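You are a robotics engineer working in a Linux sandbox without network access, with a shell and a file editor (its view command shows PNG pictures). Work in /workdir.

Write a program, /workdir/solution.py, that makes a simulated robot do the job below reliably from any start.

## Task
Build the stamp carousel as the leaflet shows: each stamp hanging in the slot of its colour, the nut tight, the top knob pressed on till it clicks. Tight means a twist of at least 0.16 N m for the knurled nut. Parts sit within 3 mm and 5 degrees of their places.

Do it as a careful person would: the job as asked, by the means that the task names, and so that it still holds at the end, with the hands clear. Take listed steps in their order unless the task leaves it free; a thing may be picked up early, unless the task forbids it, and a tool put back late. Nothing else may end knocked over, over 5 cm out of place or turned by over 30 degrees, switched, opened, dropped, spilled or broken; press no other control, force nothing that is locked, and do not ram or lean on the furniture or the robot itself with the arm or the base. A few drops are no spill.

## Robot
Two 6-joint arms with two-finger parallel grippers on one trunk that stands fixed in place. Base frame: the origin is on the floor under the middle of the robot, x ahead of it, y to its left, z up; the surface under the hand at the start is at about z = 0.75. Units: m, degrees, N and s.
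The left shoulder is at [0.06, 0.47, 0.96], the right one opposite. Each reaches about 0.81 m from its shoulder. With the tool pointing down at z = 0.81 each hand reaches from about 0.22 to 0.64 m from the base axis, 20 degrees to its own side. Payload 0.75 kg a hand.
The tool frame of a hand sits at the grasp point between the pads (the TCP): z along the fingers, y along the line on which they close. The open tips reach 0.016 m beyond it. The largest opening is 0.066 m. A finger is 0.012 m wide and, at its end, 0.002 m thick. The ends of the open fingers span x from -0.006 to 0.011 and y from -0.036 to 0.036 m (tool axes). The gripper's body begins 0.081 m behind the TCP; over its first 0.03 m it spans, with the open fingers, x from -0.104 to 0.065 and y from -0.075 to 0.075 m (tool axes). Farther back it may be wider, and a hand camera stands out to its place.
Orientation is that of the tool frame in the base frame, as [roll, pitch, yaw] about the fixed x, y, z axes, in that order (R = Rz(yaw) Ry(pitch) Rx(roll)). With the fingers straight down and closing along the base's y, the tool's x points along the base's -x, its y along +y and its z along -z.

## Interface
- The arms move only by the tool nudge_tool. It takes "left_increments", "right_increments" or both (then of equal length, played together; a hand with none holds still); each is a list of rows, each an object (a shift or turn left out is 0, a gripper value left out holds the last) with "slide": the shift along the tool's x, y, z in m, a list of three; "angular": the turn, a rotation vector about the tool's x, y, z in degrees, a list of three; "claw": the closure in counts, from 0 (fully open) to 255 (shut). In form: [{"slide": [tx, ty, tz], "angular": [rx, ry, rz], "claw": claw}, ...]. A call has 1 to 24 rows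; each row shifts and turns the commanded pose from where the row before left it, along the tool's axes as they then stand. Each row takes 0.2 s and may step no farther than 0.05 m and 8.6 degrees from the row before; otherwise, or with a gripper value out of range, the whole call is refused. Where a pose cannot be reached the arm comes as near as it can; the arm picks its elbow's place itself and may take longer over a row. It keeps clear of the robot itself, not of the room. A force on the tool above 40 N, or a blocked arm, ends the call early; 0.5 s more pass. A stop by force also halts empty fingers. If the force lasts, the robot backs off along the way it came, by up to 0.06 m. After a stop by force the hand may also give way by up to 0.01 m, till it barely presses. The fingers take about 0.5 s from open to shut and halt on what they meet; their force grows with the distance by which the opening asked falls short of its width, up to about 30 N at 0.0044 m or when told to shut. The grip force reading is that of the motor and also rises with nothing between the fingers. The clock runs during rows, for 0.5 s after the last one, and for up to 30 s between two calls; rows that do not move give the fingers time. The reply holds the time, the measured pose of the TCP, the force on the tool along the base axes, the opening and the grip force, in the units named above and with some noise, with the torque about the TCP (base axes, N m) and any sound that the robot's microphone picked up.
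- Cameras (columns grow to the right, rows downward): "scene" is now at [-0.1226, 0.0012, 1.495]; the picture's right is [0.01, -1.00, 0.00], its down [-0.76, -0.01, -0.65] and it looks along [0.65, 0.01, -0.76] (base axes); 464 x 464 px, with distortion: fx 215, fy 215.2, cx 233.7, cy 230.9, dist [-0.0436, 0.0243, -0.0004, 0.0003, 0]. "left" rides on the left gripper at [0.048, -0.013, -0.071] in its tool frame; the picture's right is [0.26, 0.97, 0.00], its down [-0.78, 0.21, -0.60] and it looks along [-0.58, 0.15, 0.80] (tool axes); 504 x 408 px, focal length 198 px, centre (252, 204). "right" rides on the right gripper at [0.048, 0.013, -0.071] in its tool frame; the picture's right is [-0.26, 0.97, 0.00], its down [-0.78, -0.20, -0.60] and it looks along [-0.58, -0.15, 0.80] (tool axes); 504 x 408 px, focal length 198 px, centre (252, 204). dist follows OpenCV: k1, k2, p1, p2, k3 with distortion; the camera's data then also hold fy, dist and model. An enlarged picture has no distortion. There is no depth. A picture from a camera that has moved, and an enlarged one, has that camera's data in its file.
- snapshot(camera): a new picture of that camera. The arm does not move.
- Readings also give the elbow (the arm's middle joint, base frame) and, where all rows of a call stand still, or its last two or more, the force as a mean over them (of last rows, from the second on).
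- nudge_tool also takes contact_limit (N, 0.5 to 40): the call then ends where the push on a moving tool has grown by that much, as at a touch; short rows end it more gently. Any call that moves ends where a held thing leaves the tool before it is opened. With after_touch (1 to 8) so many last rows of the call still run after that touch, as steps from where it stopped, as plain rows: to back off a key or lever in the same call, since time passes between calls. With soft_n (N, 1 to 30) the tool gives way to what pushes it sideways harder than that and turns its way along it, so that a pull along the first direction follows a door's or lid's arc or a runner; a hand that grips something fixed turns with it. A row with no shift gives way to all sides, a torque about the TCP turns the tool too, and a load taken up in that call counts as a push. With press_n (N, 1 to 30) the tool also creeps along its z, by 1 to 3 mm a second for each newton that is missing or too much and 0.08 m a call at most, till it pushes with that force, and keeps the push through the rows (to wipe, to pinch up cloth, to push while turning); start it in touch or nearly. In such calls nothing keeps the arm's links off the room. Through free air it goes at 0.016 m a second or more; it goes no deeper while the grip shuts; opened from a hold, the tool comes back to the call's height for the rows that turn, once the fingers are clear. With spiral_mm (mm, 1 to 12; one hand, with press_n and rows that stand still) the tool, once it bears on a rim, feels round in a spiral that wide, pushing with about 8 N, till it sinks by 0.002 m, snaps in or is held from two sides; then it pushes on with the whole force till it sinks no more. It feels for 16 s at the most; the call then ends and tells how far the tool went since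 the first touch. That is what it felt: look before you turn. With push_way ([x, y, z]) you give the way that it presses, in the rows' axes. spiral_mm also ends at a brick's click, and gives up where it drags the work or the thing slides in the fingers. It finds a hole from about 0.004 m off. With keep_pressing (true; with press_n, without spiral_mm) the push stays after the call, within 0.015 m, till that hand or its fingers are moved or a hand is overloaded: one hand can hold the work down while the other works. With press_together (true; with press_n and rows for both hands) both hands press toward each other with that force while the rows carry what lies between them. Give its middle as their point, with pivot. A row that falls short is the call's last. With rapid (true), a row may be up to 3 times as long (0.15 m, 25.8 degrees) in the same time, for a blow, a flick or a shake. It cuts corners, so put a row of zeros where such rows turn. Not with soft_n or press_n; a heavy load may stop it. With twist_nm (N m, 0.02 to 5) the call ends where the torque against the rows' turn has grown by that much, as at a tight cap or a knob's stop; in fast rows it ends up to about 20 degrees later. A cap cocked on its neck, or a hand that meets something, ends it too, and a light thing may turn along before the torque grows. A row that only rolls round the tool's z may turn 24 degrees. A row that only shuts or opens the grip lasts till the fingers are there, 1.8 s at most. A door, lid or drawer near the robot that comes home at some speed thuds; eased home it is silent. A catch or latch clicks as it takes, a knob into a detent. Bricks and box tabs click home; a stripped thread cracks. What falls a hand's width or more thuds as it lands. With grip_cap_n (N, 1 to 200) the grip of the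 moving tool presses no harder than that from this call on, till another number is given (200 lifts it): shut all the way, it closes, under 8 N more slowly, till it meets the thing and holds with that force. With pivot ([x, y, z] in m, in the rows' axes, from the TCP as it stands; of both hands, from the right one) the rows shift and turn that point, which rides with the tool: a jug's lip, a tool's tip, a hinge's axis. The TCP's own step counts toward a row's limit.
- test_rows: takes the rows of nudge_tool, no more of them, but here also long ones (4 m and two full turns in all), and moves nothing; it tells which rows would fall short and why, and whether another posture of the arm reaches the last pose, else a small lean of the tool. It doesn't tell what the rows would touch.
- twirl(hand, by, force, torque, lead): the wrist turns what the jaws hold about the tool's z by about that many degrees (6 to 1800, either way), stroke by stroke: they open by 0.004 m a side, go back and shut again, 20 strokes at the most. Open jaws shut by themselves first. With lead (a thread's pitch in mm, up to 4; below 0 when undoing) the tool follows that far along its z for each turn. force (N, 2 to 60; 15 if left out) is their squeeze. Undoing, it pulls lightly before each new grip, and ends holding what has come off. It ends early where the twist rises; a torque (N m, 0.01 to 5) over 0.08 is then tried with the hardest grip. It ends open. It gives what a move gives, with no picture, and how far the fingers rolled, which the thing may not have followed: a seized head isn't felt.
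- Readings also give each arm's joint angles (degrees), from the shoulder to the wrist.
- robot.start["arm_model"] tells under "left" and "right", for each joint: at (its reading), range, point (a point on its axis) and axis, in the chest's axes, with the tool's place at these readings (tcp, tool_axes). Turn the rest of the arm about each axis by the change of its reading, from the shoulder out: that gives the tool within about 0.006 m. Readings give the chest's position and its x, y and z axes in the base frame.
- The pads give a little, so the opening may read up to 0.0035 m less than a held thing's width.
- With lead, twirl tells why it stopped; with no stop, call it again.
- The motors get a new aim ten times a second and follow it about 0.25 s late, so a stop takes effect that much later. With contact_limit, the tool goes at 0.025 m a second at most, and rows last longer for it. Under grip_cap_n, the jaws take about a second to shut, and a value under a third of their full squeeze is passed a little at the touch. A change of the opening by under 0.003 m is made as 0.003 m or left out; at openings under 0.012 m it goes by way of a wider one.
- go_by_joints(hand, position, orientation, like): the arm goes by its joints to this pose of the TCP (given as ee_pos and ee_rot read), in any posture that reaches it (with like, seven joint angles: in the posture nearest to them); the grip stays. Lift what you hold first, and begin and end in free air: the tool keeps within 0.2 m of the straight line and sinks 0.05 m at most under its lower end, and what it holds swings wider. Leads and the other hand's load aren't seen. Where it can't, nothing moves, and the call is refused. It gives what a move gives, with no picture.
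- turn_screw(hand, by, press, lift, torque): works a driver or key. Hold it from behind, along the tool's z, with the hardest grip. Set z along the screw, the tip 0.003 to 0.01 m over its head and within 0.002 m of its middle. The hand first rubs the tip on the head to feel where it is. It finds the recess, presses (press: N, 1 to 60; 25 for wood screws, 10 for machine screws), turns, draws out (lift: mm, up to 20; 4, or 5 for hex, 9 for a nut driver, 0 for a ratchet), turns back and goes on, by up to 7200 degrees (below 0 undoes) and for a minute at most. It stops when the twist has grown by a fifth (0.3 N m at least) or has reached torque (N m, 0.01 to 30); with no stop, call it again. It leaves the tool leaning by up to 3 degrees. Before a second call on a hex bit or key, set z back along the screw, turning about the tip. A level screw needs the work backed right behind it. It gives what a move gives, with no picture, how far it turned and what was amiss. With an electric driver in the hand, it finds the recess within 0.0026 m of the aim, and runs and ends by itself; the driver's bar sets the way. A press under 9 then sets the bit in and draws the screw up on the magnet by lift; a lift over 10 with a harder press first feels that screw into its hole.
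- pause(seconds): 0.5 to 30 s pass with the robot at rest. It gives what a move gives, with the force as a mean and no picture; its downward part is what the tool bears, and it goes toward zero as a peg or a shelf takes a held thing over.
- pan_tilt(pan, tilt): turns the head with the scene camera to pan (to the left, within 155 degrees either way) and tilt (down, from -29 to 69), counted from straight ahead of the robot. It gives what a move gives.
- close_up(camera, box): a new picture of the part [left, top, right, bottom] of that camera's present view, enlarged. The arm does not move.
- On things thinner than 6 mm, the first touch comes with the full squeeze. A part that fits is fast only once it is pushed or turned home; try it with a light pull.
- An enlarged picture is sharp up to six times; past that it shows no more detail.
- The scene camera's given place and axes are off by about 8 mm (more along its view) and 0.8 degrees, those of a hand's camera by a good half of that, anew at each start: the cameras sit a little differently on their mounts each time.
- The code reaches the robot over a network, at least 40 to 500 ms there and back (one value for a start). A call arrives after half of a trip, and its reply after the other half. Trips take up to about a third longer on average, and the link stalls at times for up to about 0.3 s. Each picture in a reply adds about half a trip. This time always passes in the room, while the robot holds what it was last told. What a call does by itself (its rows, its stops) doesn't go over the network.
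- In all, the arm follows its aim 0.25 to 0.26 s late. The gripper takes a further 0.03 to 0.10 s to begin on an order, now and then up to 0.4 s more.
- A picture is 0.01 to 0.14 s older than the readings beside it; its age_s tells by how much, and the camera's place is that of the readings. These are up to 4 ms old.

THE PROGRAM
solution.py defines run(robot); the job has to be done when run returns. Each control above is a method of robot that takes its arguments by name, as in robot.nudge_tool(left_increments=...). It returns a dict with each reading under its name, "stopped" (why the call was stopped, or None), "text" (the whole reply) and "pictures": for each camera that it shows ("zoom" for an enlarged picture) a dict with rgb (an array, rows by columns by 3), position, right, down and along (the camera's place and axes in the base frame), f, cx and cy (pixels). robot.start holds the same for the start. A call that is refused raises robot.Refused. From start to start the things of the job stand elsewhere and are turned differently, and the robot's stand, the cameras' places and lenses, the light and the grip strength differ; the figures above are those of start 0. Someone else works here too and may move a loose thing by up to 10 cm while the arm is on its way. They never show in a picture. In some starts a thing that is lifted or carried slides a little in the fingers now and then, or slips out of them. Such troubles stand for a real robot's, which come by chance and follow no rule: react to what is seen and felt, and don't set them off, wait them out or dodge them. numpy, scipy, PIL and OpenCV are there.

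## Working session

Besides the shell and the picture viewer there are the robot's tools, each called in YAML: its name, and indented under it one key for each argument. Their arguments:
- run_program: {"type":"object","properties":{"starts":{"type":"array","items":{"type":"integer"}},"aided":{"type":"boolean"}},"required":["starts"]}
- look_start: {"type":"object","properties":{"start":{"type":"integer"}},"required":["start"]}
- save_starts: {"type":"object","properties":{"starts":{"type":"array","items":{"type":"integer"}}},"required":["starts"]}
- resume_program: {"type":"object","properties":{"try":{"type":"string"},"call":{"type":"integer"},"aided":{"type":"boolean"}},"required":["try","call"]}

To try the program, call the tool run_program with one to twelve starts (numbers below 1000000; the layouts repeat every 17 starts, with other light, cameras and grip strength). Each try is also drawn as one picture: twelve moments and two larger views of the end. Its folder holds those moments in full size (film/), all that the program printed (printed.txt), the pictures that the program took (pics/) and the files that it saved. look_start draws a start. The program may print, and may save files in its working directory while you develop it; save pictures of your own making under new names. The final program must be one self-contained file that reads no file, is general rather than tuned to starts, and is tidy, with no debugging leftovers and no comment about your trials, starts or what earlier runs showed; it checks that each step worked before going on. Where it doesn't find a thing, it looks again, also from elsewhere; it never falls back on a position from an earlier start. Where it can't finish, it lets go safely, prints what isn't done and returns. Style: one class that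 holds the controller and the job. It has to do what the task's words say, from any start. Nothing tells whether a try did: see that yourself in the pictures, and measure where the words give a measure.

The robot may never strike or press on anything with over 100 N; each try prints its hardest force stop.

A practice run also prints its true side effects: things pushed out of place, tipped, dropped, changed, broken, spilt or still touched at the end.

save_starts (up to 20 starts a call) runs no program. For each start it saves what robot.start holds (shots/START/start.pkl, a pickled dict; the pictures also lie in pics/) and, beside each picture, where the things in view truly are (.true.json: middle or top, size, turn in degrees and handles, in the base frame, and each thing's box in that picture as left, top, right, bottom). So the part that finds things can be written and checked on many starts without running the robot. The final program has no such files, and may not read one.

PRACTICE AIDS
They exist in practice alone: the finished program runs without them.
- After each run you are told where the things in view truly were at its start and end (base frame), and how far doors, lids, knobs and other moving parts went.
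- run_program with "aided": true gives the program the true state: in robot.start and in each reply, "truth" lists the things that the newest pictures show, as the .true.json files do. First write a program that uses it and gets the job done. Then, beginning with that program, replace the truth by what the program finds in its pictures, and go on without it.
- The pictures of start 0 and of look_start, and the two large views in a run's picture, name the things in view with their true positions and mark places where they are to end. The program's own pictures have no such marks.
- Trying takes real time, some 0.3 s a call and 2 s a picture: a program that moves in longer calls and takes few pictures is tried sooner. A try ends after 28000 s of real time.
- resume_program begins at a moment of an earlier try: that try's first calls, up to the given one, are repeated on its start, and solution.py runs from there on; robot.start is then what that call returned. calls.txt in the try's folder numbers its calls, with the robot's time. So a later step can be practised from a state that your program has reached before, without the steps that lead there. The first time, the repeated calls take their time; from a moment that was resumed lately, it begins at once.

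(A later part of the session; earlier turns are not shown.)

```bash
cd /workdir; cat dev/src/30_vision* dev/src/40_calib*
```

```text
    # ------------------------------------------------------------------ pictures

    def make_view(self, eye, picture):
        view = Record(eye=eye, rgb=picture["rgb"], maps={}, f=picture["f"],
                      things=[Record(**vars(thing)) for thing in self.things.values()],
                      centre=np.array([picture["cx"], picture["cy"]]),
                      given=(np.array(picture["position"]),
                             self.frame([picture[key] for key in ("right", "down", "along")])))
        if eye is not self.head:
            rotation = view.given[1] @ eye.mount[1].T
            view.q = self.joints_at(eye, view.given[0] - rotation @ eye.mount[0], rotation, eye.q)
            view.width = eye.width
        self.place_camera(view)
        return view

    def place_camera(self, view):
        eye = view.eye
        if eye is self.head:
            view.tool, mount = (np.zeros(3), np.eye(3)), view.given
        else:
            view.tool, mount = self.tool(eye, view.q), eye.mount
        view.position = view.tool[0] + view.tool[1] @ (mount[0] + eye.errors[-6:-3])
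        view.rotation = view.tool[1] @ self.spin(eye.errors[-3:]) @ mount[1]

    @staticmethod
    def project(view, points):
        local = (points - view.position) @ view.rotation
        return view.centre + view.f * local[..., :2] / np.maximum(local[..., 2:], 1e-3)

    def look(self, eye, point=None, size=0.0):
        """A new picture; with points, enlarged so that it shows size metres around them."""
        if point is None:
            return self.make_view(eye, self.robot.snapshot(camera=eye.name)["pictures"][eye.name])
        whole = eye.lens
        if eye is not self.head:
            whole.q = eye.q
        self.place_camera(whole)
        extent = np.array(whole.rgb.shape[1::-1])
        around = size * np.vstack([np.eye(3), -np.eye(3)])
        corners = np.clip(self.project(whole, (np.reshape(point, (-1, 1, 3)) + around).reshape(-1, 3)), 0, extent)
        part = np.clip(np.max(np.ptp(corners, axis=0) / extent), 1 / 6, 1)
        middle = (corners.min(axis=0) + corners.max(axis=0)) / 2
        corner = np.clip(middle - part * extent / 2, 0, (1 - part) * extent)
        box = [int(round(value)) for value in np.r_[corner, corner + part * extent]]
        return self.make_view(eye, self.robot.close_up(camera=eye.name, box=box)["pictures"]["zoom"])

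    @staticmethod
    def layer(view, level):
        """The smoothed picture at 1 / 2**level of its size, and the size of its grain."""
        if ("layer", level) not in view.maps:
            image = view.rgb.astype(np.float32)
            if level:
                image = cv2.resize(image, None, fx=0.5 ** level, fy=0.5 ** level, interpolation=cv2.INTER_AREA)
            image = cv2.GaussianBlur(image, (0, 0), 0.7)
            grain = np.median(np.linalg.norm(image[::3, 2::3] - image[::3, :-2:3], axis=2)) / 2
            view.maps["layer", level] = image, 1.5 * grain + 0.5
        return view.maps["layer", level]

    def grain_map(self, view, level):
        """Strength and doubled direction of the picture's edges, as one complex number a pixel."""
        if ("edges", level) not in view.maps:
            image, grain = self.layer(view, level)
            slope = (cv2.Sobel(image, cv2.CV_32F, 1, 0) + 1j * cv2.Sobel(image, cv2.CV_32F, 0, 1)) / 8
            edges = (slope ** 2).sum(axis=2) / ((np.abs(slope) ** 2).sum(axis=2) + grain ** 2)
            edges[[0, -1]] = edges[:, [0, -1]] = 0
            view.maps["edges", level] = edges.astype(np.complex64)
        return view.maps["edges", level]

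    def colour_at(self, view, points, percentile=50):
        """The colour at these points, or None if too few of them are in sight."""
        seen = self.in_sight(view, points)
        if seen.sum() < 10:
            return None
        column, row = self.project(view, points[seen]).astype(int).T
        return np.percentile(view.rgb[row, column], percentile, axis=0) + 1

    @staticmethod
    def tint(colours):
        return (colours + 6) / (colours + 6).sum(axis=-1, keepdims=True)

    def paint(self, thing, count=24):
        """Points that show a thing's colour: on its top, or within that end if it is not upright."""
        radius, height = np.array(self.PAINT[thing.kind]) * MM
        if thing.rotation[2, 2] < 0.7:
            radius, height = 0.7 * radius, height - 0.8 * radius
        angle = np.arange(count) * 2 * np.pi / count
        return thing.position + np.c_[radius * np.cos(angle), radius * np.sin(angle), [height] * count] @ thing.rotation.T

    # ------------------------------------------------------------------ outlines

    @staticmethod
    def circle(radius, height, spacing=1.2 * MM, centre=(0, 0), span=(0, 2 * np.pi)):
        count = int(np.clip(radius * (span[1] - span[0]) / spacing, 6, 90))
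        angle = span[0] + (np.arange(count) + 0.5) * (span[1] - span[0]) / count
        cos, sin, zero = np.cos(angle), np.sin(angle), np.zeros(count)
        return (np.c_[centre[0] + radius * cos, centre[1] + radius * sin, zero + height],
                np.c_[-sin, cos, zero])

    def make_shape(self, kind):
        """A part's sections, the cylinders (radius, bottom, top) around its bodies and all of it, and its fixed edges."""
        bodies, rings = self.PARTS[kind]
        sections = [np.array([(0, body[0][1]), *body, (0, body[-1][1])]) * MM for body in bodies]
        bulk = solids = np.array([(section[:, 0].max(), section[0, 1], section[-1, 1]) for section in sections]).reshape(-1, 3)
        curves = [self.circle(radius * MM, height * MM) for radius, height in rings]
        if kind in self.DISCS:
            disc, top = self.DISCS[kind], self.PLATE * MM
            rim, seat, slot = disc.rim * MM, disc.seat * MM, self.SLOT * MM
            along = np.linspace(seat + MM, rim - 4 * MM, 4)
            petal = [self.circle(rim, top, 5 * MM, span=(9 * MM / rim, np.pi / 3 - 9 * MM / rim)),
                     self.circle(disc.dot * MM, top, 2.5 * MM, (disc.ring * MM, 0)),
                     self.circle(slot, top, 2.5 * MM, (seat, 0), (np.pi / 2, 1.5 * np.pi))]
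            petal += [(np.c_[along, [side] * 4, [top] * 4], np.tile([1.0, 0, 0], (4, 1))) for side in (-slot, slot)]
            bulk = np.vstack([solids, [rim, 0, top]])
            for k in range(6):
                turn = self.spin(UP * k * np.pi / 3).T
                curves += [(points @ turn, tangents @ turn) for points, tangents in petal]
        return Record(bodies=[self.make_body(section) for section in sections], solids=solids, bulk=bulk,
                      curves=[np.vstack(part) for part in zip(*curves, np.zeros((2, 0, 3)))],
                      radius=max([*bulk[:, 0], *(radius * MM for radius, _ in rings)]), height=solids[:, 2].max(initial=0))

    def make_body(self, section):
        """The circles at the corners of a section, with the normals of the faces that meet there."""
        sides, circles = self.unit(np.diff(section, axis=0)), []
        for corner, before, after in zip(section[1:-1], sides, sides[1:]):
            points, tangents = self.circle(*corner, 1.5 * MM)
            normals = [self.cross(tangents, UP) * rise - UP * flare for flare, rise in (before, after)]
            circles.append((points, tangents, *normals, np.full(len(points), before @ after < np.cos(38 * DEG))))
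        return Record(section=section, circles=[np.concatenate(part) for part in zip(*circles)])

    @staticmethod
    def behind(points, eye, solids):
        """Which of the points one of these cylinders hides from the eye."""
        ray = eye - points
        rise = np.where(np.abs(ray[:, 2]) < 1e-9, 1e-9, ray[:, 2])
        nearest = -(points[:, :2] * ray[:, :2]).sum(axis=1) / np.maximum((ray[:, :2] ** 2).sum(axis=1), 1e-12)
        hidden = np.zeros(len(points), bool)
        inset = 0.3 * MM
        for radius, bottom, top in solids:
            enter, leave = np.sort([(bottom + inset - points[:, 2]) / rise, (top - inset - points[:, 2]) / rise], axis=0)
            enter, leave = np.maximum(enter, 0), np.minimum(leave, 1)
            closest = points[:, :2] + np.clip(nearest, enter, leave)[:, None] * ray[:, :2]
            hidden |= (enter < leave) & (np.linalg.norm(closest, axis=1) < radius - inset)
        return hidden

    def body_outline(self, body, eye):
        """Points and tangents of the edges and of the silhouette that an eye sees of a convex turned body."""
        points, tangents, below, above, sharp = body.circles
        below, above = (((eye - points) * normal).sum(axis=1) > 0 for normal in (below, above))
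        seen = (below ^ above) | (below & sharp)
        curves, distance = [(points[seen], tangents[seen])], np.hypot(*eye[:2]) + 1e-9
        for (radius, height), (flare, rise) in zip(body.section[1:-2], np.diff(body.section[1:-1], axis=0)):
            cosine = (radius + flare * (eye[2] - height) / rise) / distance
            count = min(round(np.hypot(flare, rise) * distance / np.linalg.norm(eye) / (1.5 * MM)), 45)
            for side in (-1, 1) if count and abs(cosine) < 1 else ():
                angle = np.arctan2(eye[1], eye[0]) + side * np.arccos(cosine)
                outward = np.array([np.cos(angle), np.sin(angle), 0])
                line, shares = outward * flare + UP * rise, (np.arange(count)[:, None] + 0.5) / count
                curves.append((outward * radius + UP * height + shares * line, np.tile(self.unit(line), (count, 1))))
        return [np.vstack(part) for part in zip(*curves)]

    def outline(self, shape, eye):
        """Points and tangents of the edges that an eye sees of a shape, all in the shape's axes."""
        curves = []
        for number, (points, tangents) in enumerate([self.body_outline(body, eye) for body in shape.bodies] + [shape.curves]):
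            seen = ~self.behind(points, eye, [solid for other, solid in enumerate(shape.solids) if other != number])
            curves.append((points[seen], tangents[seen]))
        return [np.vstack(part) for part in zip(*curves)]

    def in_sight(self, view, points):
        """Which points lie in the picture and not behind the camera's own fingers."""
        pixels = self.project(view, points)
        seen = np.all((pixels > 3) & (pixels < np.array(view.rgb.shape[1::-1]) - 3), axis=1)
        seen &= (points - view.position) @ view.rotation[:, 2] > 0.02
        if view.eye is self.head:
            return seen
        eye = (view.position - view.tool[0]) @ view.tool[1]
        ends = (points - view.tool[0]) @ view.tool[1]
        for side in (-1, 1):
            normals = self.FINGER[:, :3] * [1, side, 1]
            bounds = self.FINGER[:, 3] * MM + self.FINGER[:, 1] * view.width / 2
            room, speed = bounds - normals @ eye, (ends - eye) @ normals.T
            reach = room / np.where(np.abs(speed) < 1e-9, 1e-9, speed)
            enter = np.where(speed < 0, reach, 0).max(axis=1)
            leave = np.where(speed >= 0, reach, 1).min(axis=1)
            seen &= enter >= np.minimum(leave, 1)
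        return seen

    def visible(self, view, thing, points):
        """Which points of the thing are in sight and behind no other part."""
        seen = self.in_sight(view, points)
        ray = self.middle(thing) - view.position
        for other in view.things:
            shape, lever = self.shapes[other.kind], self.middle(other) - view.position
            aside = np.linalg.norm(self.cross(lever, self.unit(ray)))
            reach = sum(np.hypot(each.radius, each.height / 2) for each in (shape, self.shapes[thing.kind]))
            if other.name != thing.name and other.place != "lost" and aside < reach:
                seen &= ~self.behind((points - other.position) @ other.rotation,
                                     (view.position - other.position) @ other.rotation, shape.bulk)
        return seen

    def middle(self, thing):
        return thing.position + thing.rotation[:, 2] * self.shapes[thing.kind].height / 2

    def contour(self, view, thing):
        """The thing's visible edge points, and the direction in which each is measured."""
        points, tangents = self.outline(self.shapes[thing.kind], (view.position - thing.position) @ thing.rotation)
        points = thing.position + points @ thing.rotation.T
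        across = self.unit(self.cross(points - view.position, tangents @ thing.rotation.T))
        return points, across

    def edges(self, view, thing, reach):
        """Finds the picture's edges within reach of the thing's outline.

        Returns how each moves with the thing's shift and turn, its offset, its strength and the pixel size.
        """
        points, across = self.contour(view, thing)
        seen = self.visible(view, thing, points)
        if seen.sum() < 8:
            return None
        points, across = points[seen], across[seen]
        normal = (across @ view.rotation)[:, :2]
        pixel = (points - view.position) @ view.rotation[:, 2] * np.linalg.norm(normal, axis=1) / view.f
        normal = self.unit(normal)
        size = np.median(pixel)
        reach = max(reach, 1.6 * size)
        level = int(np.clip(np.log2(reach / size / 3), 0, 3))
        image, grain = self.layer(view, level)
        steps = np.linspace(-1.2, 1.2, 25) * reach
        spots = (self.project(view, points)[:, None] + steps[:, None] * (normal / pixel[:, None])[:, None]) / 2 ** level
        profile = sum(cv2.remap(image, (spots - 0.5 + side * normal[:, None, ::-1] * [1, -1]).astype(np.float32), None,
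                                cv2.INTER_CUBIC, borderMode=cv2.BORDER_REPLICATE) for side in (-1, 0, 1)) / 3
        step = steps[1] - steps[0]
        slope = np.linalg.norm(profile[:, 2:] - profile[:, :-2], axis=2) * (pixel * 2 ** level / (2 * step))[:, None]
        before, peak, after = slope[:, :-2], slope[:, 1:-1], slope[:, 2:]
        merit = (peak >= before) * (peak > after) * peak / (peak + 3 * grain) * np.exp(-(steps[2:-2] / reach) ** 2)
        best = np.arange(len(points)), merit.argmax(axis=1)
        before, peak, after = before[best], peak[best], after[best]
        offset = steps[2:-2][best[1]] + step * np.clip((after - before) / (2 * (2 * peak - before - after) + 1e-9), -1, 1)
        strength = (merit[best] > 0) * peak ** 2 / (peak ** 2 + grain ** 2)
        return np.c_[across, self.cross(points - thing.position, across)], offset, strength, size

    def fit(self, views, thing, shift=(3, 3, 0.5), turn=(0, 0, 0), reaches=(2.0, 1.2, 0.7, 0.6), axes=np.eye(3)):
        """A copy of the thing, moved onto its edges. It may shift and turn by about so many mm and degrees."""
        found = Record(**vars(thing))
        both = np.kron(np.eye(2), axes)
        prior = both / (np.r_[np.array(shift) * MM, np.array(turn) * DEG] + 1e-6) ** 2 @ both.T
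        for reach in np.array(reaches) * MM:
            sightings = [self.edges(view, found, reach) for view in views]
            used = [view for view, edges in zip(views, sightings) if edges]
            sightings = [edges for edges in sightings if edges]
            if not sightings:
                found.quality = found.support = 0
                return found
            rows, offset, strength = (np.concatenate(part) for part in list(zip(*sightings))[:3])
            pixel = np.concatenate([np.full(len(edges[1]), edges[3]) for edges in sightings])
            moved = np.r_[found.position - thing.position, self.angle_of(found.rotation @ thing.rotation.T)]
            scale, step = np.maximum(0.35 * reach, 0.5 * pixel), np.zeros(6)
            for _ in range(4):
                weight = strength / (1 + ((offset - rows @ step) / scale) ** 2) ** 2 / (3 * scale) ** 2
                step = np.linalg.solve((rows.T * weight) @ rows + prior, rows.T @ (weight * offset) - prior @ moved)
            found.position, found.rotation = found.position + step[:3], self.spin(step[3:]) @ found.rotation
        found.support = len(offset)
        found.quality = np.average([self.match(view, found) for view in used], weights=[len(edges[1]) for edges in sightings])
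        return found

    def match(self, view, thing):
        return self.evidence(view, thing, np.zeros((1, 3)), 0.7 * MM, True)[0]

    def evidence(self, view, thing, shifts, step, masked=False):
        """How well the thing's outline matches the picture at each of these shifts, from -1 to 1."""
        points, across = self.contour(view, thing)
        pick = np.flatnonzero(self.visible(view, thing, points)) if masked else np.arange(len(points))
        if len(pick) < 8:
            return np.zeros(len(shifts))
        pick = pick[np.linspace(0, len(pick) - 1, min(len(pick), 110)).astype(int)]
        normal = across[pick] @ view.rotation
        normal = normal[:, 0] - 1j * normal[:, 1]
        local = ((points[pick] - view.position) @ view.rotation).astype(np.float32)
        level = int(np.clip(np.log2(step * view.f / max(local[:, 2].mean(), 0.02)) + 0.2, 0, 3))
        edges = self.grain_map(view, level)
        moved = (shifts @ view.rotation).astype(np.float32)
        scale = np.float32(view.f / 2 ** level) / np.maximum(local[:, 2] + moved[:, 2:], np.float32(0.02))
        column, row = (np.clip((local[:, k] + moved[:, k:k + 1]) * scale + np.float32(view.centre[k] / 2 ** level),
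                               0, edges.shape[1 - k] - 1).astype(np.int32) for k in (0, 1))
        pattern = ((normal / np.abs(normal)) ** 2 / len(pick)).astype(np.complex64)
        return (edges.ravel()[row * edges.shape[1] + column] @ pattern).real

    @staticmethod
    def grid(radius, step):
        line = np.arange(-round(radius / step), round(radius / step) + 1) * step
        return np.stack([*np.meshgrid(line, line, indexing="ij"), np.zeros((len(line),) * 2)], axis=-1)

    @staticmethod
    def make_thing(kind, position, name=None, place="desk", **more):
        return Record(kind=kind, name=name or kind, position=np.array(position, float), rotation=np.eye(3),
                      quality=0, support=0, place=place, **more)

    @staticmethod
    def moved(thing, shift):
        return Record(**{**vars(thing), "position": thing.position + shift})

    def resting(self, kind, spot, level, lean=0.0, yaw=0.0, name=None):
        """A part on a surface, its middle above the spot and its top leaning by lean toward the bearing yaw."""
        thing = self.make_thing(kind, [0, 0, 0], name)
        thing.rotation = self.spin(UP * yaw) @ self.spin([0, lean, 0])
        lowest = min((body.section @ [-abs(np.sin(lean)), np.cos(lean)]).min() for body in self.shapes[kind].bodies)
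        thing.position = np.r_[spot - self.middle(thing)[:2], level - lowest]
        return thing

    def sweep(self, views, model, low, high, count, step=1.5 * MM, taken=()):
        """The best places in a rectangle of the desk for a part that rests at the origin, away from the taken things."""
        shape = self.shapes[model.kind]
        distance = min(np.linalg.norm(view.position - np.r_[(low + high) / 2, self.DESK]) for view in views)
        patch = self.grid(min(0.09 * distance, np.max(high - low) / 2), step)
        pitch = len(patch) * step
        centres = [np.arange(low[k] + pitch / 2, high[k] + pitch / 2, pitch) for k in (0, 1)]
        scores = np.zeros((len(centres[0]), len(centres[1]), *patch.shape[:2]), np.float32)
        for i, j in np.ndindex(*scores.shape[:2]):
            thing = self.moved(model, [centres[0][i], centres[1][j], 0])
            spots = self.middle(thing) + patch.reshape(-1, 3)
            total, seen = np.zeros(len(spots)), np.zeros(len(spots))
            for view in views:
                inside = self.in_sight(view, spots)
                if inside.any():
                    total[inside] += np.maximum(self.evidence(view, thing, patch.reshape(-1, 3)[inside], step), 0) ** 3
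                    seen += inside
            scores[i, j] = np.cbrt(total / np.maximum(seen, 1)).reshape(patch.shape[:2])
        scores = scores.transpose(0, 2, 1, 3).reshape(len(centres[0]) * len(patch), -1)
        origin = np.array([centres[0][0], centres[1][0], 0]) + patch[0, 0]
        for other in taken:
            i, j = (self.middle(other) - origin)[:2] / step
            cv2.circle(scores, (int(j), int(i)), int((self.shapes[other.kind].radius + shape.radius / 2) / step), 0, -1)
        places = []
        for _ in range(count):
            i, j = np.unravel_index(scores.argmax(), scores.shape)
            places.append(self.moved(model, origin + [i * step, j * step, 0]))
            places[-1].score = scores[i, j]
            cv2.circle(scores, (int(j), int(i)), int(min(shape.radius, 20 * MM) / step), 0, -1)
        return places

    def search(self, views, thing, radius, step=1.0 * MM, yaws=(0,)):
        """A copy of the thing at its best match within radius, turned by one of the yaws."""
        shifts = self.grid(radius, step).reshape(-1, 3)
        best = Record(score=-1)
        for yaw in yaws:
            trial = Record(**vars(thing))
            trial.rotation = self.spin(UP * yaw) @ thing.rotation
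            scores = np.mean([self.evidence(view, trial, shifts, step, radius < 12 * MM) for view in views], axis=0)
            trial.position, trial.score = thing.position + shifts[scores.argmax()], scores.max()
            best = max(best, trial, key=lambda found: found.score)
        return best

    # ------------------------------------------------------------------ calibration

    def make_marks(self, views):
        """Landmarks: the top of each stamp and each dot of the discs, with the tint that these views show."""
        marks = []
        for thing in self.things.values():
            if thing.kind == "stamp":
                marks.append(self.make_thing("cap", thing.position + UP * self.shapes["stamp"].height, thing.name,
                                             level=self.TRAY + 51 * MM, play=2.5 * MM))
            elif thing.kind in self.DISCS:
                marks += [self.make_thing("dot", self.slot_point(thing, slot, self.DISCS[thing.kind].ring), thing.name,
                                          level=self.TRAY + self.PLATE * MM, play=0.1 * MM) for slot in range(6)]
        for mark in marks:
            mark.view = self.seeing(views, mark)[0]
            mark.tint = self.tint(self.colour_at(mark.view, self.paint(mark)))
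        return marks

    def sighting(self, view, mark, position, doubt):
        local = (position - view.position) @ view.rotation
        return Record(view=view, mark=mark, ray=self.unit(local), doubt=np.hypot(doubt, 0.2 * local[2] / view.f))

    def match_marks(self, view, marks, radius):
        """Where the view shows the marks: all shift alike within radius, each by its outline and its tint."""
        step, slack = 1.5 * MM, 7
        shifts = self.grid(radius, step)
        flat, image, maps = shifts.reshape(-1, 3), self.layer(view, 0)[0], []
        for mark in marks:
            pixels = self.project(view, self.paint(mark, 6) + flat[:, None]).astype(np.float32)
            tints = self.tint(cv2.remap(image, pixels, None, cv2.INTER_NEAREST).mean(axis=1))
            alike = np.exp(-(np.linalg.norm(tints - mark.tint, axis=1) / 0.13) ** 2)
            maps.append((np.maximum(self.evidence(view, mark, flat, step), 0) * alike).reshape(shifts.shape[:2]))
        disc = cv2.getStructuringElement(cv2.MORPH_ELLIPSE, (2 * slack + 1,) * 2)
        total = sum(cv2.dilate(scores.astype(np.float32), disc) ** 2 for scores in maps)
        near = np.linalg.norm(shifts - flat[cv2.GaussianBlur(total, (0, 0), 3).argmax()], axis=2) <= (slack + 3) * step
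        return [(mark, mark.position + shifts[near][scores[near].argmax()])
                for mark, scores in zip(marks, maps) if scores[near].max() > 0.3]

    def sight_marks(self, view, marks, radius=0):
        """The directions in which a view sees the marks, looked for within radius."""
        seen = [mark for mark, inside in zip(marks, self.in_sight(view, np.array([m.position for m in marks])))
                if inside and self.unit(view.position - mark.position)[2] > 0.25]
        guesses = self.match_marks(view, seen, radius) if radius and seen else [(mark, mark.position) for mark in seen]
        sightings = []
        for mark, position in guesses:
            found = self.fit([view], self.make_thing(mark.kind, position, mark.name), (3, 3, 3),
                             reaches=(1.8, 1.0, 0.7) if radius else (1.0, 0.7))
            if found.quality > 0.5 and found.support > 0.75 * len(self.contour(view, found)[0]):
                sightings.append(self.sighting(view, mark, found.position, 0.15 * MM))
        return sightings

    def camera_motion(self, view):
        """How the camera shifts and turns with each of its eye's errors."""
        motion = np.kron(np.eye(2), view.tool[1])
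        if view.eye is self.head:
            return motion
        arm = view.eye
        joints = self.jacobian(view.position, *self.chain(arm, view.q + self.bend(arm, view.q))[2:])
        return np.hstack([joints, (joints * self.load(arm, view.q))[:, [1, 2, 4]], motion])

    def adjust(self, sightings, marks, tolerances=(8, 4, 2, 1.5, 1.5)):
        """Finds the errors of the arms and cameras, and the marks' places, that explain the sightings."""
        eyes = self.arms + [self.head]
        columns, size = {}, 0
        for item, count in [(eye, len(eye.errors)) for eye in eyes] + [(mark, 3) for mark in marks]:
            columns[id(item)], size = slice(size, size + count), size + count
        views = list({id(sighting.view): sighting.view for sighting in sightings}.values())
        spread = np.concatenate([eye.spread for eye in eyes] + [[1, 1, mark.play] for mark in marks])
        for tolerance in tolerances:
            motions = {id(view): self.camera_motion(view) for view in views}
            rows, misses = np.zeros((len(sightings), 3, size)), np.zeros((len(sightings), 3))
            for row, miss, sighting in zip(rows, misses, sightings):
                view, mark = sighting.view, sighting.mark
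                ray, lever = view.rotation @ sighting.ray, mark.position - view.position
                across = (np.eye(3) - np.outer(ray, ray)) / sighting.doubt
                motion = motions[id(view)]
                miss[:] = across @ lever
                row[:, columns[id(mark)]] = across
                row[:, columns[id(view.eye)]] = -across @ (motion[:3] + self.cross(motion[3:].T, lever).T)
                sighting.miss = np.linalg.norm(miss) * sighting.doubt
            prior = np.concatenate([eye.errors for eye in eyes] + [[0, 0, m.position[2] - m.level] for m in marks])
            rows, step = rows.reshape(-1, size), np.zeros(size)
            for stage in (4, 2, 1):
                left = np.linalg.norm(misses + (rows @ step).reshape(-1, 3), axis=1)
                weighted = rows.T * np.repeat(1 / (1 + (left / (stage * tolerance)) ** 2), 3)
                step = -np.linalg.solve(weighted @ rows + np.diag(spread ** -2), weighted @ misses.ravel() + prior / spread ** 2)
            for eye in eyes:
                eye.errors += step[columns[id(eye)]]
            for mark in marks:
                mark.position = mark.position + step[columns[id(mark)]]
            for view in views:
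                self.place_camera(view)
```

```bash
cd /workdir; cat dev/src/50_survey*
```

```text
    # ------------------------------------------------------------------ finding the parts

    def overview(self, rows=(-0.45, -0.18, 0.09, 0.36, 0.6)):
        """Enlarged pictures of the desk from the scene camera, with the hands out of the way."""
        for arm in self.arms:
            self.park(arm)
        return [self.look(self.head, np.array([0.43, y, self.DESK + 0.03]), 0.17) for y in rows]

    def seeing(self, views, thing, count=8):
        """The sharpest of the views that have the thing's middle in sight."""
        middle = self.middle(thing)
        return sorted((view for view in views if self.in_sight(view, middle[None])[0]),
                      key=lambda view: np.linalg.norm(middle - view.position) / view.f)[:count]

    def find_disc(self, views, kind, low, high):
        """The likeliest places of a disc in a rectangle of the desk, the best first."""
        discs = []
        for place in self.sweep(views, self.make_thing(kind + " rim", UP * self.TRAY), low, high, 2):
            near = self.seeing(views, place)
            if near:
                disc = self.search(near, self.make_thing(kind, place.position), 3 * MM, yaws=np.arange(0, 60, 2) * DEG)
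                discs.append(self.fit(near, disc, (3, 3, 2), (0, 0, 3)))
        return sorted(discs, key=lambda disc: -disc.quality)

    def slot_point(self, disc, slot, radius):
        """The point on a disc's top that lies radius mm from its middle, on the line of this slot."""
        angle = slot * np.pi / 3
        return disc.position + disc.rotation @ np.array([radius * np.cos(angle), radius * np.sin(angle), self.PLATE]) * MM

    def viewpoint(self, arm, point, tilt=0, turn=0, distance=0.1, room=0.03):
        """A pose from which the hand's camera sees the point, clear of the parts and as close to the wish as can be."""
        points, cylinders = self.carried(arm), self.obstacles()
        for ease in (1, 0.8, 0.6, 0.4, 0.2, 0):
            pose = self.within_reach(arm, self.pose(arm, point, self.bare(tilt * ease, distance), turn), 0)
            while self.clearance([pose], points, cylinders, self.RIM) < room:
                pose.point[2] += 0.01
                pose = self.within_reach(arm, pose, 0)
            if self.comfortable(arm, pose):
                break
        return pose

    def find_landmarks(self, views):
        """Finds the stamps, the discs and the foot in the scene camera's pictures."""
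        low, high = np.array([0.18, -0.6]), np.array([0.7, 0.72])
        for number, stamp in enumerate(self.sweep(views, self.make_thing("stamp", UP * (self.TRAY - MM)), low, high, 12)):
            stamp.name = f"stamp {number}"
            self.things[stamp.name] = self.fit(self.seeing(views, stamp), stamp, (3, 3, 1))
        for kind in self.DISCS:
            self.things[kind] = self.find_disc(views, kind, low, high)[0]
        self.things["foot"] = self.sweep(views, self.make_thing("foot", UP * self.DESK), low, high, 1)[0]
        self.back = self.things["foot"].position[0] + 0.07

    def calibrate(self):
        """Shows each hand's camera the landmarks with the wrist turned and tilted in many ways."""
        self.survey = self.overview()
        self.find_landmarks(self.survey)
        marks = self.make_marks(self.survey)
        sightings = [self.sighting(mark.view, mark, mark.position, MM) for mark in marks]
        tour = [(0, 0, 0.15), (15, 0, 0.11), (5, 35, 0.12), (0, 75, 0.12), (30, 35, 0.12), (38, 0, 0.12),
                (30, -35, 0.12), (0, -70, 0.12), (-12, 0, 0.12)]
        for arm in self.arms:
            spots = np.array(sorted((mark.position for mark in marks), key=lambda p: np.linalg.norm(p - arm.shoulder)))
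            stops = [(spots[:12].mean(axis=0), *wish) for wish in tour]
            stops += [(spots[:2].mean(axis=0), 0, 0, 0.1), (spots[9:12].mean(axis=0), 30, 0, 0.09)]
            for number, (point, *wish) in enumerate(stops):
                self.travel(arm, self.viewpoint(arm, point, *wish, room=0.04), margin=0.03)
                self.survey.append(self.look(arm))
                sightings += self.sight_marks(self.survey[-1], marks, 0.04 if number else 0.08)
                self.adjust(sightings, marks, (8, 3))
                self.survey.append(self.look(arm, point, 0.1))
            self.park(arm)
        for _ in range(3):
            for view in self.survey:
                self.place_camera(view)
            sightings = [found for view in self.survey for found in self.sight_marks(view, marks)]
            self.adjust(sightings, marks)
            self.level_marks(marks, sightings)
        self.check_calibration(sightings)
        self.name_parts(marks)

    def check_calibration(self, sightings):
        for eye in (*self.arms, self.head):
            if sum(sighting.view.eye is eye and sighting.miss < MM for sighting in sightings) < 15:
                raise RuntimeError(f"the {eye.name} camera does not see the landmarks where the others do")

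    def level_marks(self, marks, sightings):
        """Ties each well seen stamp to the surface that it stands on."""
        for mark in marks:
            if mark.kind == "cap" and sum(sighting.mark is mark for sighting in sightings) > 5:
                base = mark.position[2] - 52 * MM
                level = min((self.DESK, self.TRAY), key=lambda z: abs(z - base))
                if abs(level - base) < 1.8 * MM:
                    mark.level, mark.play = level + 52 * MM, 0.15 * MM

    def shade(self, views, thing):
        """The logarithm of a thing's colour against white, from the views with the least glare on it."""
        shades = []
        for view in views:
            colour = self.colour_at(view, self.paint(thing)[self.visible(view, thing, self.paint(thing))])
            if colour is not None and thing.kind == "stamp":
                label = np.vstack([self.circle(radius * MM, 52 * MM)[0] for radius in (2, 3, 4, 6)])
                white = self.colour_at(view, thing.position + label @ thing.rotation.T, 85)
                shades += [np.log((colour + 5) / (white + 5))] if white is not None else []
            elif colour is not None:
                shades.append(np.log((colour + 5) / self.WHITE))
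        return np.percentile(shades, 25, axis=0) if shades else np.full(3, np.nan)

    def unlike(self, shades, names):
        """How far shades are from the colours of these names; a change of brightness counts less than one of hue."""
        gap = shades - np.log(np.array([self.COLOURS[name] for name in names]) / 100)
        return np.nan_to_num(np.linalg.norm(gap - 0.5 * gap.mean(axis=-1, keepdims=True), axis=-1), nan=0.6)

    def name_slots(self, views, disc):
        """Turns the disc by whole slots, so that its first slot is that of its first colour."""
        model = self.DISCS[disc.kind]
        shades = np.array([self.shade(views, self.make_thing("dot", self.slot_point(disc, slot, model.ring), disc.name))
                           for slot in range(6)])
        seen, costs = ~np.isnan(shades[:, 0]), []
        if seen.sum() < 3:
            return
        for first in range(6):
            colours = np.roll(model.colours, first)[seen]
            light = np.median(shades[seen] - np.log([self.COLOURS[colour] for colour in colours]) + np.log(100), axis=0)
            costs.append(np.minimum(self.unlike(shades[seen] - light, colours), 0.6).sum() + 0.2 * (first > 0))
        disc.rotation = disc.rotation @ self.spin(UP * np.argmin(costs) * np.pi / 3)

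    def name_parts(self, marks):
        """Gives the stamps and the slots their colours, and all landmarks their calibrated places."""
        caps, stamps = [mark for mark in marks if mark.kind == "cap"], []
        for cap in caps:
            stamps.append(self.things.pop(cap.name))
            stamps[-1].position = cap.position - UP * self.shapes["stamp"].height
        for view in self.survey:
            view.things = stamps
        colours = [colour for model in self.DISCS.values() for colour in model.colours]
        shades = np.array([self.shade([view for view in self.seeing(self.survey, stamp, 30)
                                       if self.match(view, stamp) > 0.3], stamp) for stamp in stamps])
        for row, column in zip(*linear_sum_assignment(self.unlike(shades[:, None], colours) ** 2)):
            stamps[row].name = colours[column]
            self.things[colours[column]] = stamps[row]
        scene = [view for view in self.survey if view.eye is self.head]
        for name in (*self.DISCS, "foot"):
            thing = self.things[name]
            thing.position[2] = self.TRAY if name in self.DISCS else self.DESK
            thing = self.search(self.seeing(scene, thing), thing, 0.04)
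            views = self.seeing(self.survey, thing)
            self.things[name] = self.fit(views, thing, (2, 2, 0.2), (0, 0, 3 * (name in self.DISCS)))
            if name in self.DISCS:
                self.name_slots(views, self.things[name])

    def kind_of(self, name):
        return name if name in self.PARTS else "stamp"

    def stances(self, name, spot, level, leans, step):
        """The part resting at a spot with each of these leans, toward bearings that are step degrees apart."""
        return [self.resting(self.kind_of(name), spot, level, lean * DEG, yaw * DEG, name)
                for lean in leans for yaw in (range(0, 360, step) if lean % 180 else [0])]

    def mismatch(self, views, thing):
        """What a wrong colour takes off the quality of a thing's fit."""
        return 0.3 * self.unlike(self.shade(views, thing), [thing.name])[0] if thing.name in self.COLOURS else 0

    def candidates(self, views, name, low, high, leans=(0,)):
        """Where in a rectangle of the desk the views show this part, the likeliest place first."""
        if name in self.DISCS:
            places = self.find_disc(views, name, low, high)
        else:
            others = [thing for thing in self.things.values() if thing.name != name and thing.place != "lost"]
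            levels = [(self.DESK + self.TRAY) / 2] if any(leans) else [self.DESK, self.TRAY]
            step = 15 if self.shapes[self.kind_of(name)].height > 0.03 else 60
            places = [place for level in levels for model in self.stances(name, (0, 0), level, leans, step)
                      for place in self.sweep(views, model, low, high, 16, 2 * MM, others)]
            places.sort(key=lambda place: self.mismatch(self.seeing(views, place, 3), place) - place.score)
            places = [self.fit(self.seeing(views, place), place, (2, 2, 0.3 + 2 * any(leans)), [6 * any(leans)] * 3)
                      for place in places[:16]]
        merits = [place.quality - self.mismatch(self.seeing(views, place), place) for place in places]
        ranked = []
        for index in np.argsort(merits)[::-1]:
            middle = self.middle(places[index])
            if merits[index] > 0.15 and all(np.linalg.norm(middle - self.middle(other)) > 0.015 for other in ranked):
                ranked.append(places[index])
        return ranked

    def close_look(self, eye, thing, spare=8 * MM):
        return self.look(eye, thing.position + self.skin(thing.kind) @ thing.rotation.T, spare)

    def yaws(self, thing):
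        return np.arange(-30, 30, 2) * DEG if thing.kind in self.DISCS else (0,)

    def confirm(self, views, thing, radius=7 * MM, tilt=0.0):
        """The thing as the views show it close to where it is expected, or None."""
        guess = self.search(views, thing, radius, yaws=self.yaws(thing))
        found = self.fit(views, guess, (3, 3, 1), (tilt, tilt, 3 if thing.kind in self.DISCS else tilt))
        return found if found.quality > 0.45 else None

    def nearer(self, point):
        return min(self.arms, key=lambda arm: np.linalg.norm(point - arm.shoulder))

    def explained(self, views, thing):
        """How many more of the thing's edge points lie right on an edge of the pictures than chance would put there."""
        sightings = filter(None, (self.edges(view, thing, 0.6 * MM) for view in views))
        return sum((strength * np.exp(-(offset / (0.25 * MM)) ** 2) - 0.3).sum() for _, offset, strength, _ in sightings)

    def recognise(self, views, guess):
        """The part as it stands, leans or lies near the guess."""
        def best_of(trials):
            return max((self.fit(views, trial, (3, 3, 3), (8, 8, 8), (3, 2, 1.2, 0.7, 0.6)) for trial in trials),
                       key=lambda trial: self.explained(views, trial) * (1 + 0.05 * self.is_upright(trial)))

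        level, leans = (self.DESK + self.TRAY) / 2, (0, *self.FALLEN.get(guess.kind, ()))
        stances = [guess] + self.stances(guess.name, self.middle(guess)[:2], level, leans, 30)
        stances = [self.search(views, stance, 0.012, 1.5 * MM) for stance in stances]
        found = best_of(sorted(stances, key=lambda stance: -stance.score)[:16])
        middle = self.middle(found)
        stances = self.stances(guess.name, middle[:2], level, range(0, 181, 20), 20)
        found = best_of([found] + [self.moved(stance, middle - self.middle(stance)) for stance in stances])
        found = best_of([found])
        if self.is_upright(found):
            found.rotation = np.eye(3)
            found = self.fit(views, found, (2, 2, 2))
        return found

    def inspect(self, guess):
        """Looks at a place from two sides. Returns the part as it is there, or None."""
        arm, views = self.nearer(guess.position), []
        self.open_to(arm, self.OPENING)
        for turn, tilt in ((40, 0), (-20, 15)):
            self.travel(arm, self.viewpoint(arm, self.middle(guess), tilt, turn, 0.09))
            views.append(self.close_look(arm, guess, 0.016))
        found = self.confirm(views, guess, tilt=3) if guess.kind in self.DISCS else self.recognise(views, guess)
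        if found is None or found.quality - self.mismatch(views, found) < 0.45:
            return None
        if guess.kind in self.DISCS:
            self.name_slots(views, found)
        found.place = "desk"
        return found

    @staticmethod
    def is_upright(thing):
        return thing.rotation[2, 2] > np.cos(8 * DEG)

    def scan(self, low, high):
        """Pictures of a rectangle of the desk, from the scene camera and then from the nearer hand."""
        for arm in self.arms:
            self.park(arm)
        counts = np.ceil((high - low) / 0.2).astype(int)
        spots = [np.r_[low + (np.array(cell) + 0.5) * (high - low) / counts, self.TRAY + 0.01] for cell in np.ndindex(*counts)]
        views = [self.look(self.head, spot, 0.11) for spot in spots]
        for spot in sorted(spots, key=lambda spot: spot[1]):
            arm = self.nearer(spot)
            self.travel(arm, self.viewpoint(arm, spot, 0, 0, 0.16), margin=0.03)
            views.append(self.look(arm, spot, 0.11))
        return views

    def find(self, name):
        """Looks for a lost part where it last was, then around there, then all over the desk."""
        last, foot = self.things[name], self.things["foot"].position
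        front, back = np.array([foot[0] - 0.26, -0.7]), np.array([foot[0] + 0.24, 0.7])
        found = self.inspect(last) if last.position[2] < self.ABOVE_PARTS - 0.02 else None
        for reach in (0.15, 0.4):
            if found:
                break
            low, high = np.maximum(last.position[:2] - reach, front), np.minimum(last.position[:2] + reach, back)
            views = self.scan(low, high)
            for leans in filter(None, [(0,), self.FALLEN.get(last.kind)]):
                if not found:
                    found = next(filter(None, map(self.inspect, self.candidates(views, name, low, high, leans)[:3])), None)
        if not found:
            raise RuntimeError(f"the {name} is nowhere to be seen")
        self.things[name] = found

    def find_small_parts(self):
        """Looks for the sleeves, the washer, the nut and the knob around the stamps."""
        stamps = np.array([thing.position[:2] for thing in self.things.values() if thing.kind == "stamp"])
        self.stock = np.r_[stamps.mean(axis=0), self.TRAY]
        views = [view for view in self.survey if view.eye is self.head]
        views += [view for view in self.survey if view.eye is self.right][::4]
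        for name in ("long sleeve", "short sleeve", "washer", "nut", "knob"):
            places = self.candidates(views, name, stamps.min(axis=0) - [0.12, 0.24], stamps.max(axis=0) + 0.1)
            found = next(filter(None, map(self.inspect, places[:3])), None)
            self.things[name] = found or self.make_thing(name, self.stock, place="lost")
```

```bash
cd /workdir; cat dev/src/60_handle*
```

```text
    # ------------------------------------------------------------------ taking and setting down

    def grip(self, kind, tilt):
        """The hold in which the part's axis is so many degrees off the tool's."""
        depth, up = self.GRIPS[kind][1] * MM, self.bare(tilt).up
        pad = np.array([2.5 * MM, 0, self.TIPS * MM - depth / 2])
        lowest = ((np.array([[-5, 0, self.TIPS], [9, 0, self.TIPS]]) * MM - pad) @ up).min()
        top = lowest + depth if abs(tilt) < 45 else depth / 2
        return Record(point=pad + up * (top - self.shapes[kind].height), up=up)

    def tilted(self, hold, tilt):
        """The hold's point with the tool at this tilt, however the part then leans."""
        return Record(point=hold.point, up=self.bare(tilt).up)

    def tilt_for(self, arm, kind, point, least=0, turn=0):
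        """The least tilt at which the arm can hold a part at this point."""
        for tilt in range(least, 60):
            if self.stretch(arm, self.pose(arm, point, self.grip(kind, tilt), turn)) <= self.STRETCH:
                break
        return tilt

    def grasp_room(self, arm, thing, pose):
        """How far the open hand stays from the other parts, and all but its fingers from the trays' rims."""
        points = self.hull(arm, self.GRIPS[thing.kind][0] * MM + self.PLAY)
        return min(self.clearance([pose, self.shifted(pose, UP * 0.04)], points, self.obstacles([thing.name])),
                   self.clearance([pose], points[points[:, 2] < -0.045], np.zeros((0, 4)), self.RIM - 8 * MM))

    def roughness(self, view, spots):
        """How much the picture changes from one of a grid of spots to the next; zero where they are out of sight."""
        image = cv2.remap(cv2.GaussianBlur(view.rgb.astype(np.float32), (0, 0), 1.2),
                          self.project(view, spots).astype(np.float32), None, cv2.INTER_LINEAR,
                          borderMode=cv2.BORDER_REPLICATE)
        image = np.log(cv2.GaussianBlur(image, (0, 0), 1) + 10)
        return np.linalg.norm([cv2.Sobel(image, cv2.CV_32F, k, 1 - k) / 8 for k in (0, 1)], axis=(0, 3))

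    def best_turn(self, arm, thing, tilt, view=None):
        """The turn of the hand that gives its fingers the most room, and that room. The view shows rims and pegs."""
        hold, radius = self.grip(thing.kind, tilt), self.shapes[thing.kind].radius
        if view:
            grid = self.grid(radius + 0.02, MM)
            spots = thing.position + UP * 6 * MM + grid
            flat = spots.reshape(-1, 3)
            hidden = ~self.in_sight(view, flat) | self.behind(flat - thing.position, view.position - thing.position,
                                                              self.shapes[thing.kind].bulk)
            rough = self.roughness(view, spots) * (cv2.dilate(hidden.reshape(spots.shape[:2]) * 1.0, np.ones((7, 7))) == 0)
        options = []
        for turn in (0, 30, -30, 60, -60, 85, -85):
            pose = self.pose(arm, thing.position, hold, turn)
            if turn == 0 or self.comfortable(arm, pose):
                room = self.grasp_room(arm, thing, pose)
                cost = abs(turn) / 90 + max(0.008 - room, 0) / MM + 5 * self.failed_grasps.count((thing.name, turn))
                if view:
                    along = np.abs(grid @ pose.rotation[:, 1]) - radius
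                    under = (along > 0) & (along < 0.014) & (np.abs(grid @ self.cross(pose.rotation[:, 1], UP)) < 0.012)
                    cost += min(np.percentile(rough[under], 95) / 0.04, 4)
                options.append((cost, turn, room))
        return min(options)[1:]

    def lose(self, thing):
        thing.place = "lost"
        raise RuntimeError(f"the {thing.name} is not where it was")

    def pick(self, arm, name, tilt, lift=0.02):
        """Looks at an upright part from above and takes it."""
        thing = self.things[name]
        width, depth = np.array(self.GRIPS[thing.kind]) * MM
        hold, low = self.grip(thing.kind, tilt), self.shapes[thing.kind].height - depth < 0.015 and name not in self.DISCS
        self.open_to(arm, width + self.PLAY)
        turn, seen_at = self.best_turn(arm, thing, tilt)[0], None
        while turn != seen_at:
            self.travel(arm, self.within_reach(arm, self.pose(arm, thing.position + UP * (depth + 0.03), hold, turn)))
            view = self.close_look(arm, thing, 0.02 if low else 8 * MM)
            thing = self.things[name] = self.confirm([view], thing) or self.lose(thing)
            first, seen_at = seen_at is None, turn
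            if low and first:
                turn = self.best_turn(arm, thing, tilt, view)[0]
        if thing.kind == "stamp":
            self.check_colour(view, thing)
        elif thing.kind in ("nut", "knob"):
            other = self.recognise([view], thing)
            if other.rotation[2, 2] < np.cos(15 * DEG) and self.explained([view], other) > self.explained([view], thing) + 20:
                self.lose(thing)
        self.failed_grasps.append((name, turn))
        self.grasp(arm, thing, self.pose(arm, thing.position, hold, turn), lift)
        self.failed_grasps.pop()

    def check_colour(self, view, stamp):
        """Makes sure that a stamp has the colour it was taken for; if not, it trades names with the one that has."""
        names = [name for name, thing in self.things.items()
                 if thing is stamp or thing.kind == "stamp" and thing.place != "slot"]
        costs = dict(zip(names, self.unlike(self.shade([view], stamp), names)))
        name, true = stamp.name, min(costs, key=costs.get)
        if costs[name] > costs[true] + 0.35 and stamp.place != "slot":
            self.things[name], self.things[true] = self.things[true], stamp
            self.things[name].name, stamp.name = name, true
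            raise RuntimeError(f"the stamp that was taken for {name} is {true}")

    def grips(self, arm, thing):
        return -6 * MM < arm.width - self.GRIPS[thing.kind][0] * MM < 2 * MM

    def grasp(self, arm, thing, pose, lift=0.02):
        """Lowers the open hand to the pose, shuts it on the thing, lifts it and measures how it sits."""
        width, depth = np.array(self.GRIPS[thing.kind]) * MM
        above = self.shifted(pose, UP * (depth + 4 * MM))
        self.move(arm, above, tolerance=(1.5, 3))
        self.move(arm, pose, pace=5 * MM)
        if self.miss(arm, pose)[2] > -5 * MM:
            self.settle(arm, pose, (0.9, 1.5))
        if self.miss(arm, pose)[2] > -3 * MM:
            self.open_to(arm, 0)
        if not self.grips(arm, thing):
            self.open_to(arm, width + self.PLAY)
            self.move(arm, above)
            raise RuntimeError(f"the fingers do not get hold of the {thing.name}")
        position, rotation = self.tool(arm)
        thing.place = "hand"
        arm.held = Record(thing=thing, point=(thing.position - position) @ rotation * [1, 0, 1],
                          rotation=rotation.T @ thing.rotation, up=thing.rotation[:, 2] @ rotation)
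        self.move(arm, self.shifted(self.present(arm, arm.held.point), UP * lift), pace=5 * MM)
        self.measure_hold(arm)

    def measure_hold(self, arm):
        """Checks that the hand holds its part, and finds how the part sits in the fingers."""
        held, thing = arm.held, arm.held.thing
        if not self.grips(arm, thing):
            raise RuntimeError(f"the {thing.name} is not in the hand")
        view = self.close_look(arm, thing)
        position, rotation = view.tool
        level = rotation @ np.array([self.cross(np.eye(3)[1], held.up), [0, 1, 0], held.up]).T
        trials = []
        for drop, lean in ((0, 0), (3, 0), (6, 0), (10, 0), (0, 10), (0, -10), (5, 10), (5, -10)):
            guess, top = self.moved(thing, -UP * drop * MM), 2 * (self.middle(thing) - thing.position)
            swing = self.spin(level[:, 1] * lean * DEG)
            guess.position, guess.rotation = guess.position + top - swing @ top, swing @ guess.rotation
            guess = self.search([view], guess, 3 * MM if trials else MM)
            trials.append(self.fit([view], guess, (3, 2, 3), (1, 4, 3 * (thing.kind in self.DISCS)),
                                   (3, 2, 1.2, 0.7, 0.5, 0.5), level))
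            if trials[0].quality > 0.8:
                break
        found = max(trials, key=lambda trial: trial.quality + 0.04 * (trial is trials[0]))
        if found.quality < 0.35:
            raise RuntimeError(f"the {thing.name} does not sit right in the hand")
        thing.position, thing.rotation = found.position, found.rotation
        held.point, held.rotation = (found.position - position) @ rotation, rotation.T @ found.rotation
        held.up = held.rotation[:, 2]
        return found

    def release(self, arm, place, rise):
        """Stops pressing, opens the fingers and lifts the hand by rise."""
        thing, local = arm.held.thing, arm.held.point
        self.follow(arm, [self.present(arm, local)], rest=1)
        thing.place, arm.held = place, None
        self.open_to(arm, self.GRIPS[thing.kind][0] * MM + self.PLAY)
        self.move(arm, self.within_reach(arm, self.shifted(self.present(arm, local), UP * rise)), pace=0.01)

    def put_down(self, arm, spot, tilt=None):
        """Sets the held part down on the desk or a tray: upright, or as it leans with the tool at this tilt."""
        thing = arm.held.thing

        def lowered(height):
            pose = self.pose(arm, np.r_[spot, 0], arm.held if tilt is None else self.tilted(arm.held, tilt))
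            return self.shifted(pose, UP * (height - ((self.carried(arm) - pose.local) @ pose.rotation[2]).min()))

        self.travel(arm, lowered(self.RIM + 0.005))
        self.measure_hold(arm)
        self.move(arm, lowered(self.DESK - 1.5 * MM), pace=4 * MM)
        self.release(arm, "desk" if tilt is None else "lost", self.GRIPS[thing.kind][1] * MM + 0.02)
        if tilt is None:
            thing.position[2] = min((self.DESK, self.TRAY), key=lambda z: abs(z - thing.position[2]))
            thing.rotation = self.upright(thing.rotation)

    def upright(self, rotation):
        return self.spin(UP * np.arctan2(rotation[1, 0], rotation[0, 0]))

    def free_spot(self, thing, side, uses):
        """A flat, empty spot in front of the foot, about side to the left, for the thing and for these arms and tilts."""
        for arm in self.arms:
            self.park(arm)
        foot, step, radius = self.things["foot"].position, 2 * MM, self.shapes[thing.kind].radius
        centre = np.array([foot[0] - 0.05, side, self.DESK + 2 * MM])
        spots = centre + self.grid(0.19, step)
        size = 2 * int((radius + 0.014) / step) + 1
        rough = cv2.dilate(self.roughness(self.look(self.head, centre, 0.2), spots),
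                           cv2.getStructuringElement(cv2.MORPH_ELLIPSE, (size, size)))
        spots, rough = spots[::6, ::6].reshape(-1, 3), rough[::6, ::6].ravel()
        others = self.obstacles([thing.name])
        gap = (np.hypot(spots[:, :1] - others[:, 0], spots[:, 1:2] - others[:, 1]) - others[:, 2]).min(axis=1) - radius
        outside = (np.abs(spots[:, 0] - centre[0]) > 0.11) | (np.abs(spots[:, 1] - foot[1] + 0.07) > 0.5)
        cost = rough / 0.04 + 100 * ((gap < 0.015) | outside) + np.abs(spots[:, 1] - side) / 0.4
        cost += 5 * (np.hypot(*(spots - foot)[:, :2].T) < 0.12 + radius)
        for arm, tilt in uses:
            reach, wrist = np.hypot(*(spots - arm.shoulder)[:, :2].T), self.HAND * np.sin(tilt * DEG)
            cost += np.maximum(reach - (0.57 if tilt >= 0 else 0.52 + wrist), 0) / (0.05 if tilt >= 0 else 0.02)
            cost += np.maximum(self.FOLDED + wrist - reach, 0) / 0.01
        best = np.inf, None
        for index in np.argsort(cost)[:300]:
            if cost[index] > best[0] - 0.05:
                break
            total = cost[index]
            for arm, tilt in uses:
                tilt = self.tilt_for(arm, thing.kind, spots[index] + UP * 0.03, tilt) if tilt >= 0 else tilt
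                pose = self.pose(arm, spots[index], self.grip(thing.kind, tilt))
                total += max(0.012 - self.grasp_room(arm, thing, pose), 0) / MM + 20 * (self.stretch(arm, pose) > self.STRETCH)
            best = min(best, (total, index))
        return spots[best[1]]

    def stand_up(self, name):
        """Takes a part that leans or lies and sets it down upright, or else on its side and in line with the arm."""
        thing = self.things[name]
        arm, axis, width = self.nearer(thing.position), thing.rotation[:, 2], self.GRIPS[thing.kind][0] * MM + self.PLAY
        lean, points = np.degrees(np.arccos(np.clip(axis[2], -1, 1))), self.hull(arm, width)
        facing = np.angle(complex(*axis[:2]) / complex(*(thing.position - arm.shoulder)[:2]), deg=True) * (lean < 170)
        floor = self.DESK + (self.TRAY - self.DESK) * (self.resting(thing.kind, (0, 0), self.DESK, lean * DEG).position[2]
                                                       < thing.position[2] - 2.5 * MM)
        options = []
        for sign, turn in ((1, facing), (-1, facing - np.copysign(180, facing)), *[(-1, 0)] * int(lean >= 170)):
            for tilt in range(-35, 46, 5):
                skew = tilt + sign * lean
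                pose = self.pose(arm, thing.position, self.tilted(self.grip(thing.kind, skew), tilt), turn)
                pose.point[2] += max(floor + 1.5 * MM - (pose.point[2] + (points - pose.local) @ pose.rotation[2]).min(), 0)
                if pose.point[2] < thing.position[2] + 5 * MM and self.comfortable(arm, pose):
                    cost = abs(skew - 10) + abs(turn) / 10 + 15 * max(4 - self.grasp_room(arm, thing, pose) / MM, 0)
                    options.append((cost + 20 * self.failed_grasps.count((name, sign, tilt)), sign, tilt, skew, pose))
        if not options:
            raise RuntimeError(f"the {name} lies out of reach")
        _, sign, tilt, skew, pose = min(options, key=lambda option: option[0])
        steepest = 60 if self.shapes[thing.kind].height > 0.03 else 45
        ending = np.clip(skew, -35, steepest)
        lays = bool(abs(skew - ending) > 16)
        if lays:
            ending = np.clip(skew - np.copysign(90, skew), -35, 45)
        spot = self.free_spot(thing, 0.6 * arm.shoulder[1], [(arm, int(ending))] + [(arm, -35 if skew > 0 else 45)] * lays)
        self.open_to(arm, width)
        self.travel(arm, self.within_reach(arm, self.shifted(pose, UP * 0.045)))
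        found = self.confirm([self.close_look(arm, thing)], thing, tilt=3) or self.lose(thing)
        self.things[name] = found
        self.failed_grasps.append((name, sign, tilt))
        self.grasp(arm, found, self.shifted(pose, (self.middle(found) - self.middle(thing)) * [1, 1, 0]))
        self.failed_grasps.pop()
        self.put_down(arm, spot[:2], ending)

    def ready(self, name):
        """Makes sure that a loose part's place is known and that it stands upright."""
        for _ in range(5):
            if self.things[name].place == "lost":
                self.find(name)
            if self.is_upright(self.things[name]):
                return
            self.stand_up(name)
        raise RuntimeError(f"the {name} does not stay upright")

    def easy_tilt(self, arm, thing, least):
        """The tilt, no less than least, at which this arm can well take a thing from where it stands, or None."""
        tilt = self.tilt_for(arm, thing.kind, thing.position + UP * 0.03, least)
        return tilt if tilt <= max(least, self.EASY_TILT) and self.best_turn(arm, thing, tilt)[1] > 3 * MM else None

    def shift_aside(self, name, taker, tilt):
        """Moves a part to a free spot, where the taker can get it at this tilt."""
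        self.ready(name)
        thing = self.things[name]
        giver = self.nearer(thing.position) if self.easy_tilt(taker, thing, 0) is None else taker
        carry = self.tilt_for(giver, thing.kind, thing.position + UP * 0.03)
        side = 0.5 * taker.shoulder[1] if giver is taker else min(self.things["foot"].position[1] / 2, 0.04)
        spot = self.free_spot(thing, side, [(giver, carry), (taker, tilt)])
        self.pick(giver, name, self.tilt_for(giver, thing.kind, spot + UP * 0.03, carry))
        self.put_down(giver, spot[:2])

    def fetch(self, arm, name, tilt):
        """Gets a part into this hand, at no less than this tilt, if need be by way of a spot on the desk."""
        self.ready(name)
        if self.easy_tilt(arm, self.things[name], tilt) is None:
            self.shift_aside(name, arm, tilt)
        self.pick(arm, name, self.tilt_for(arm, self.kind_of(name), self.things[name].position + UP * 0.03, tilt))
```

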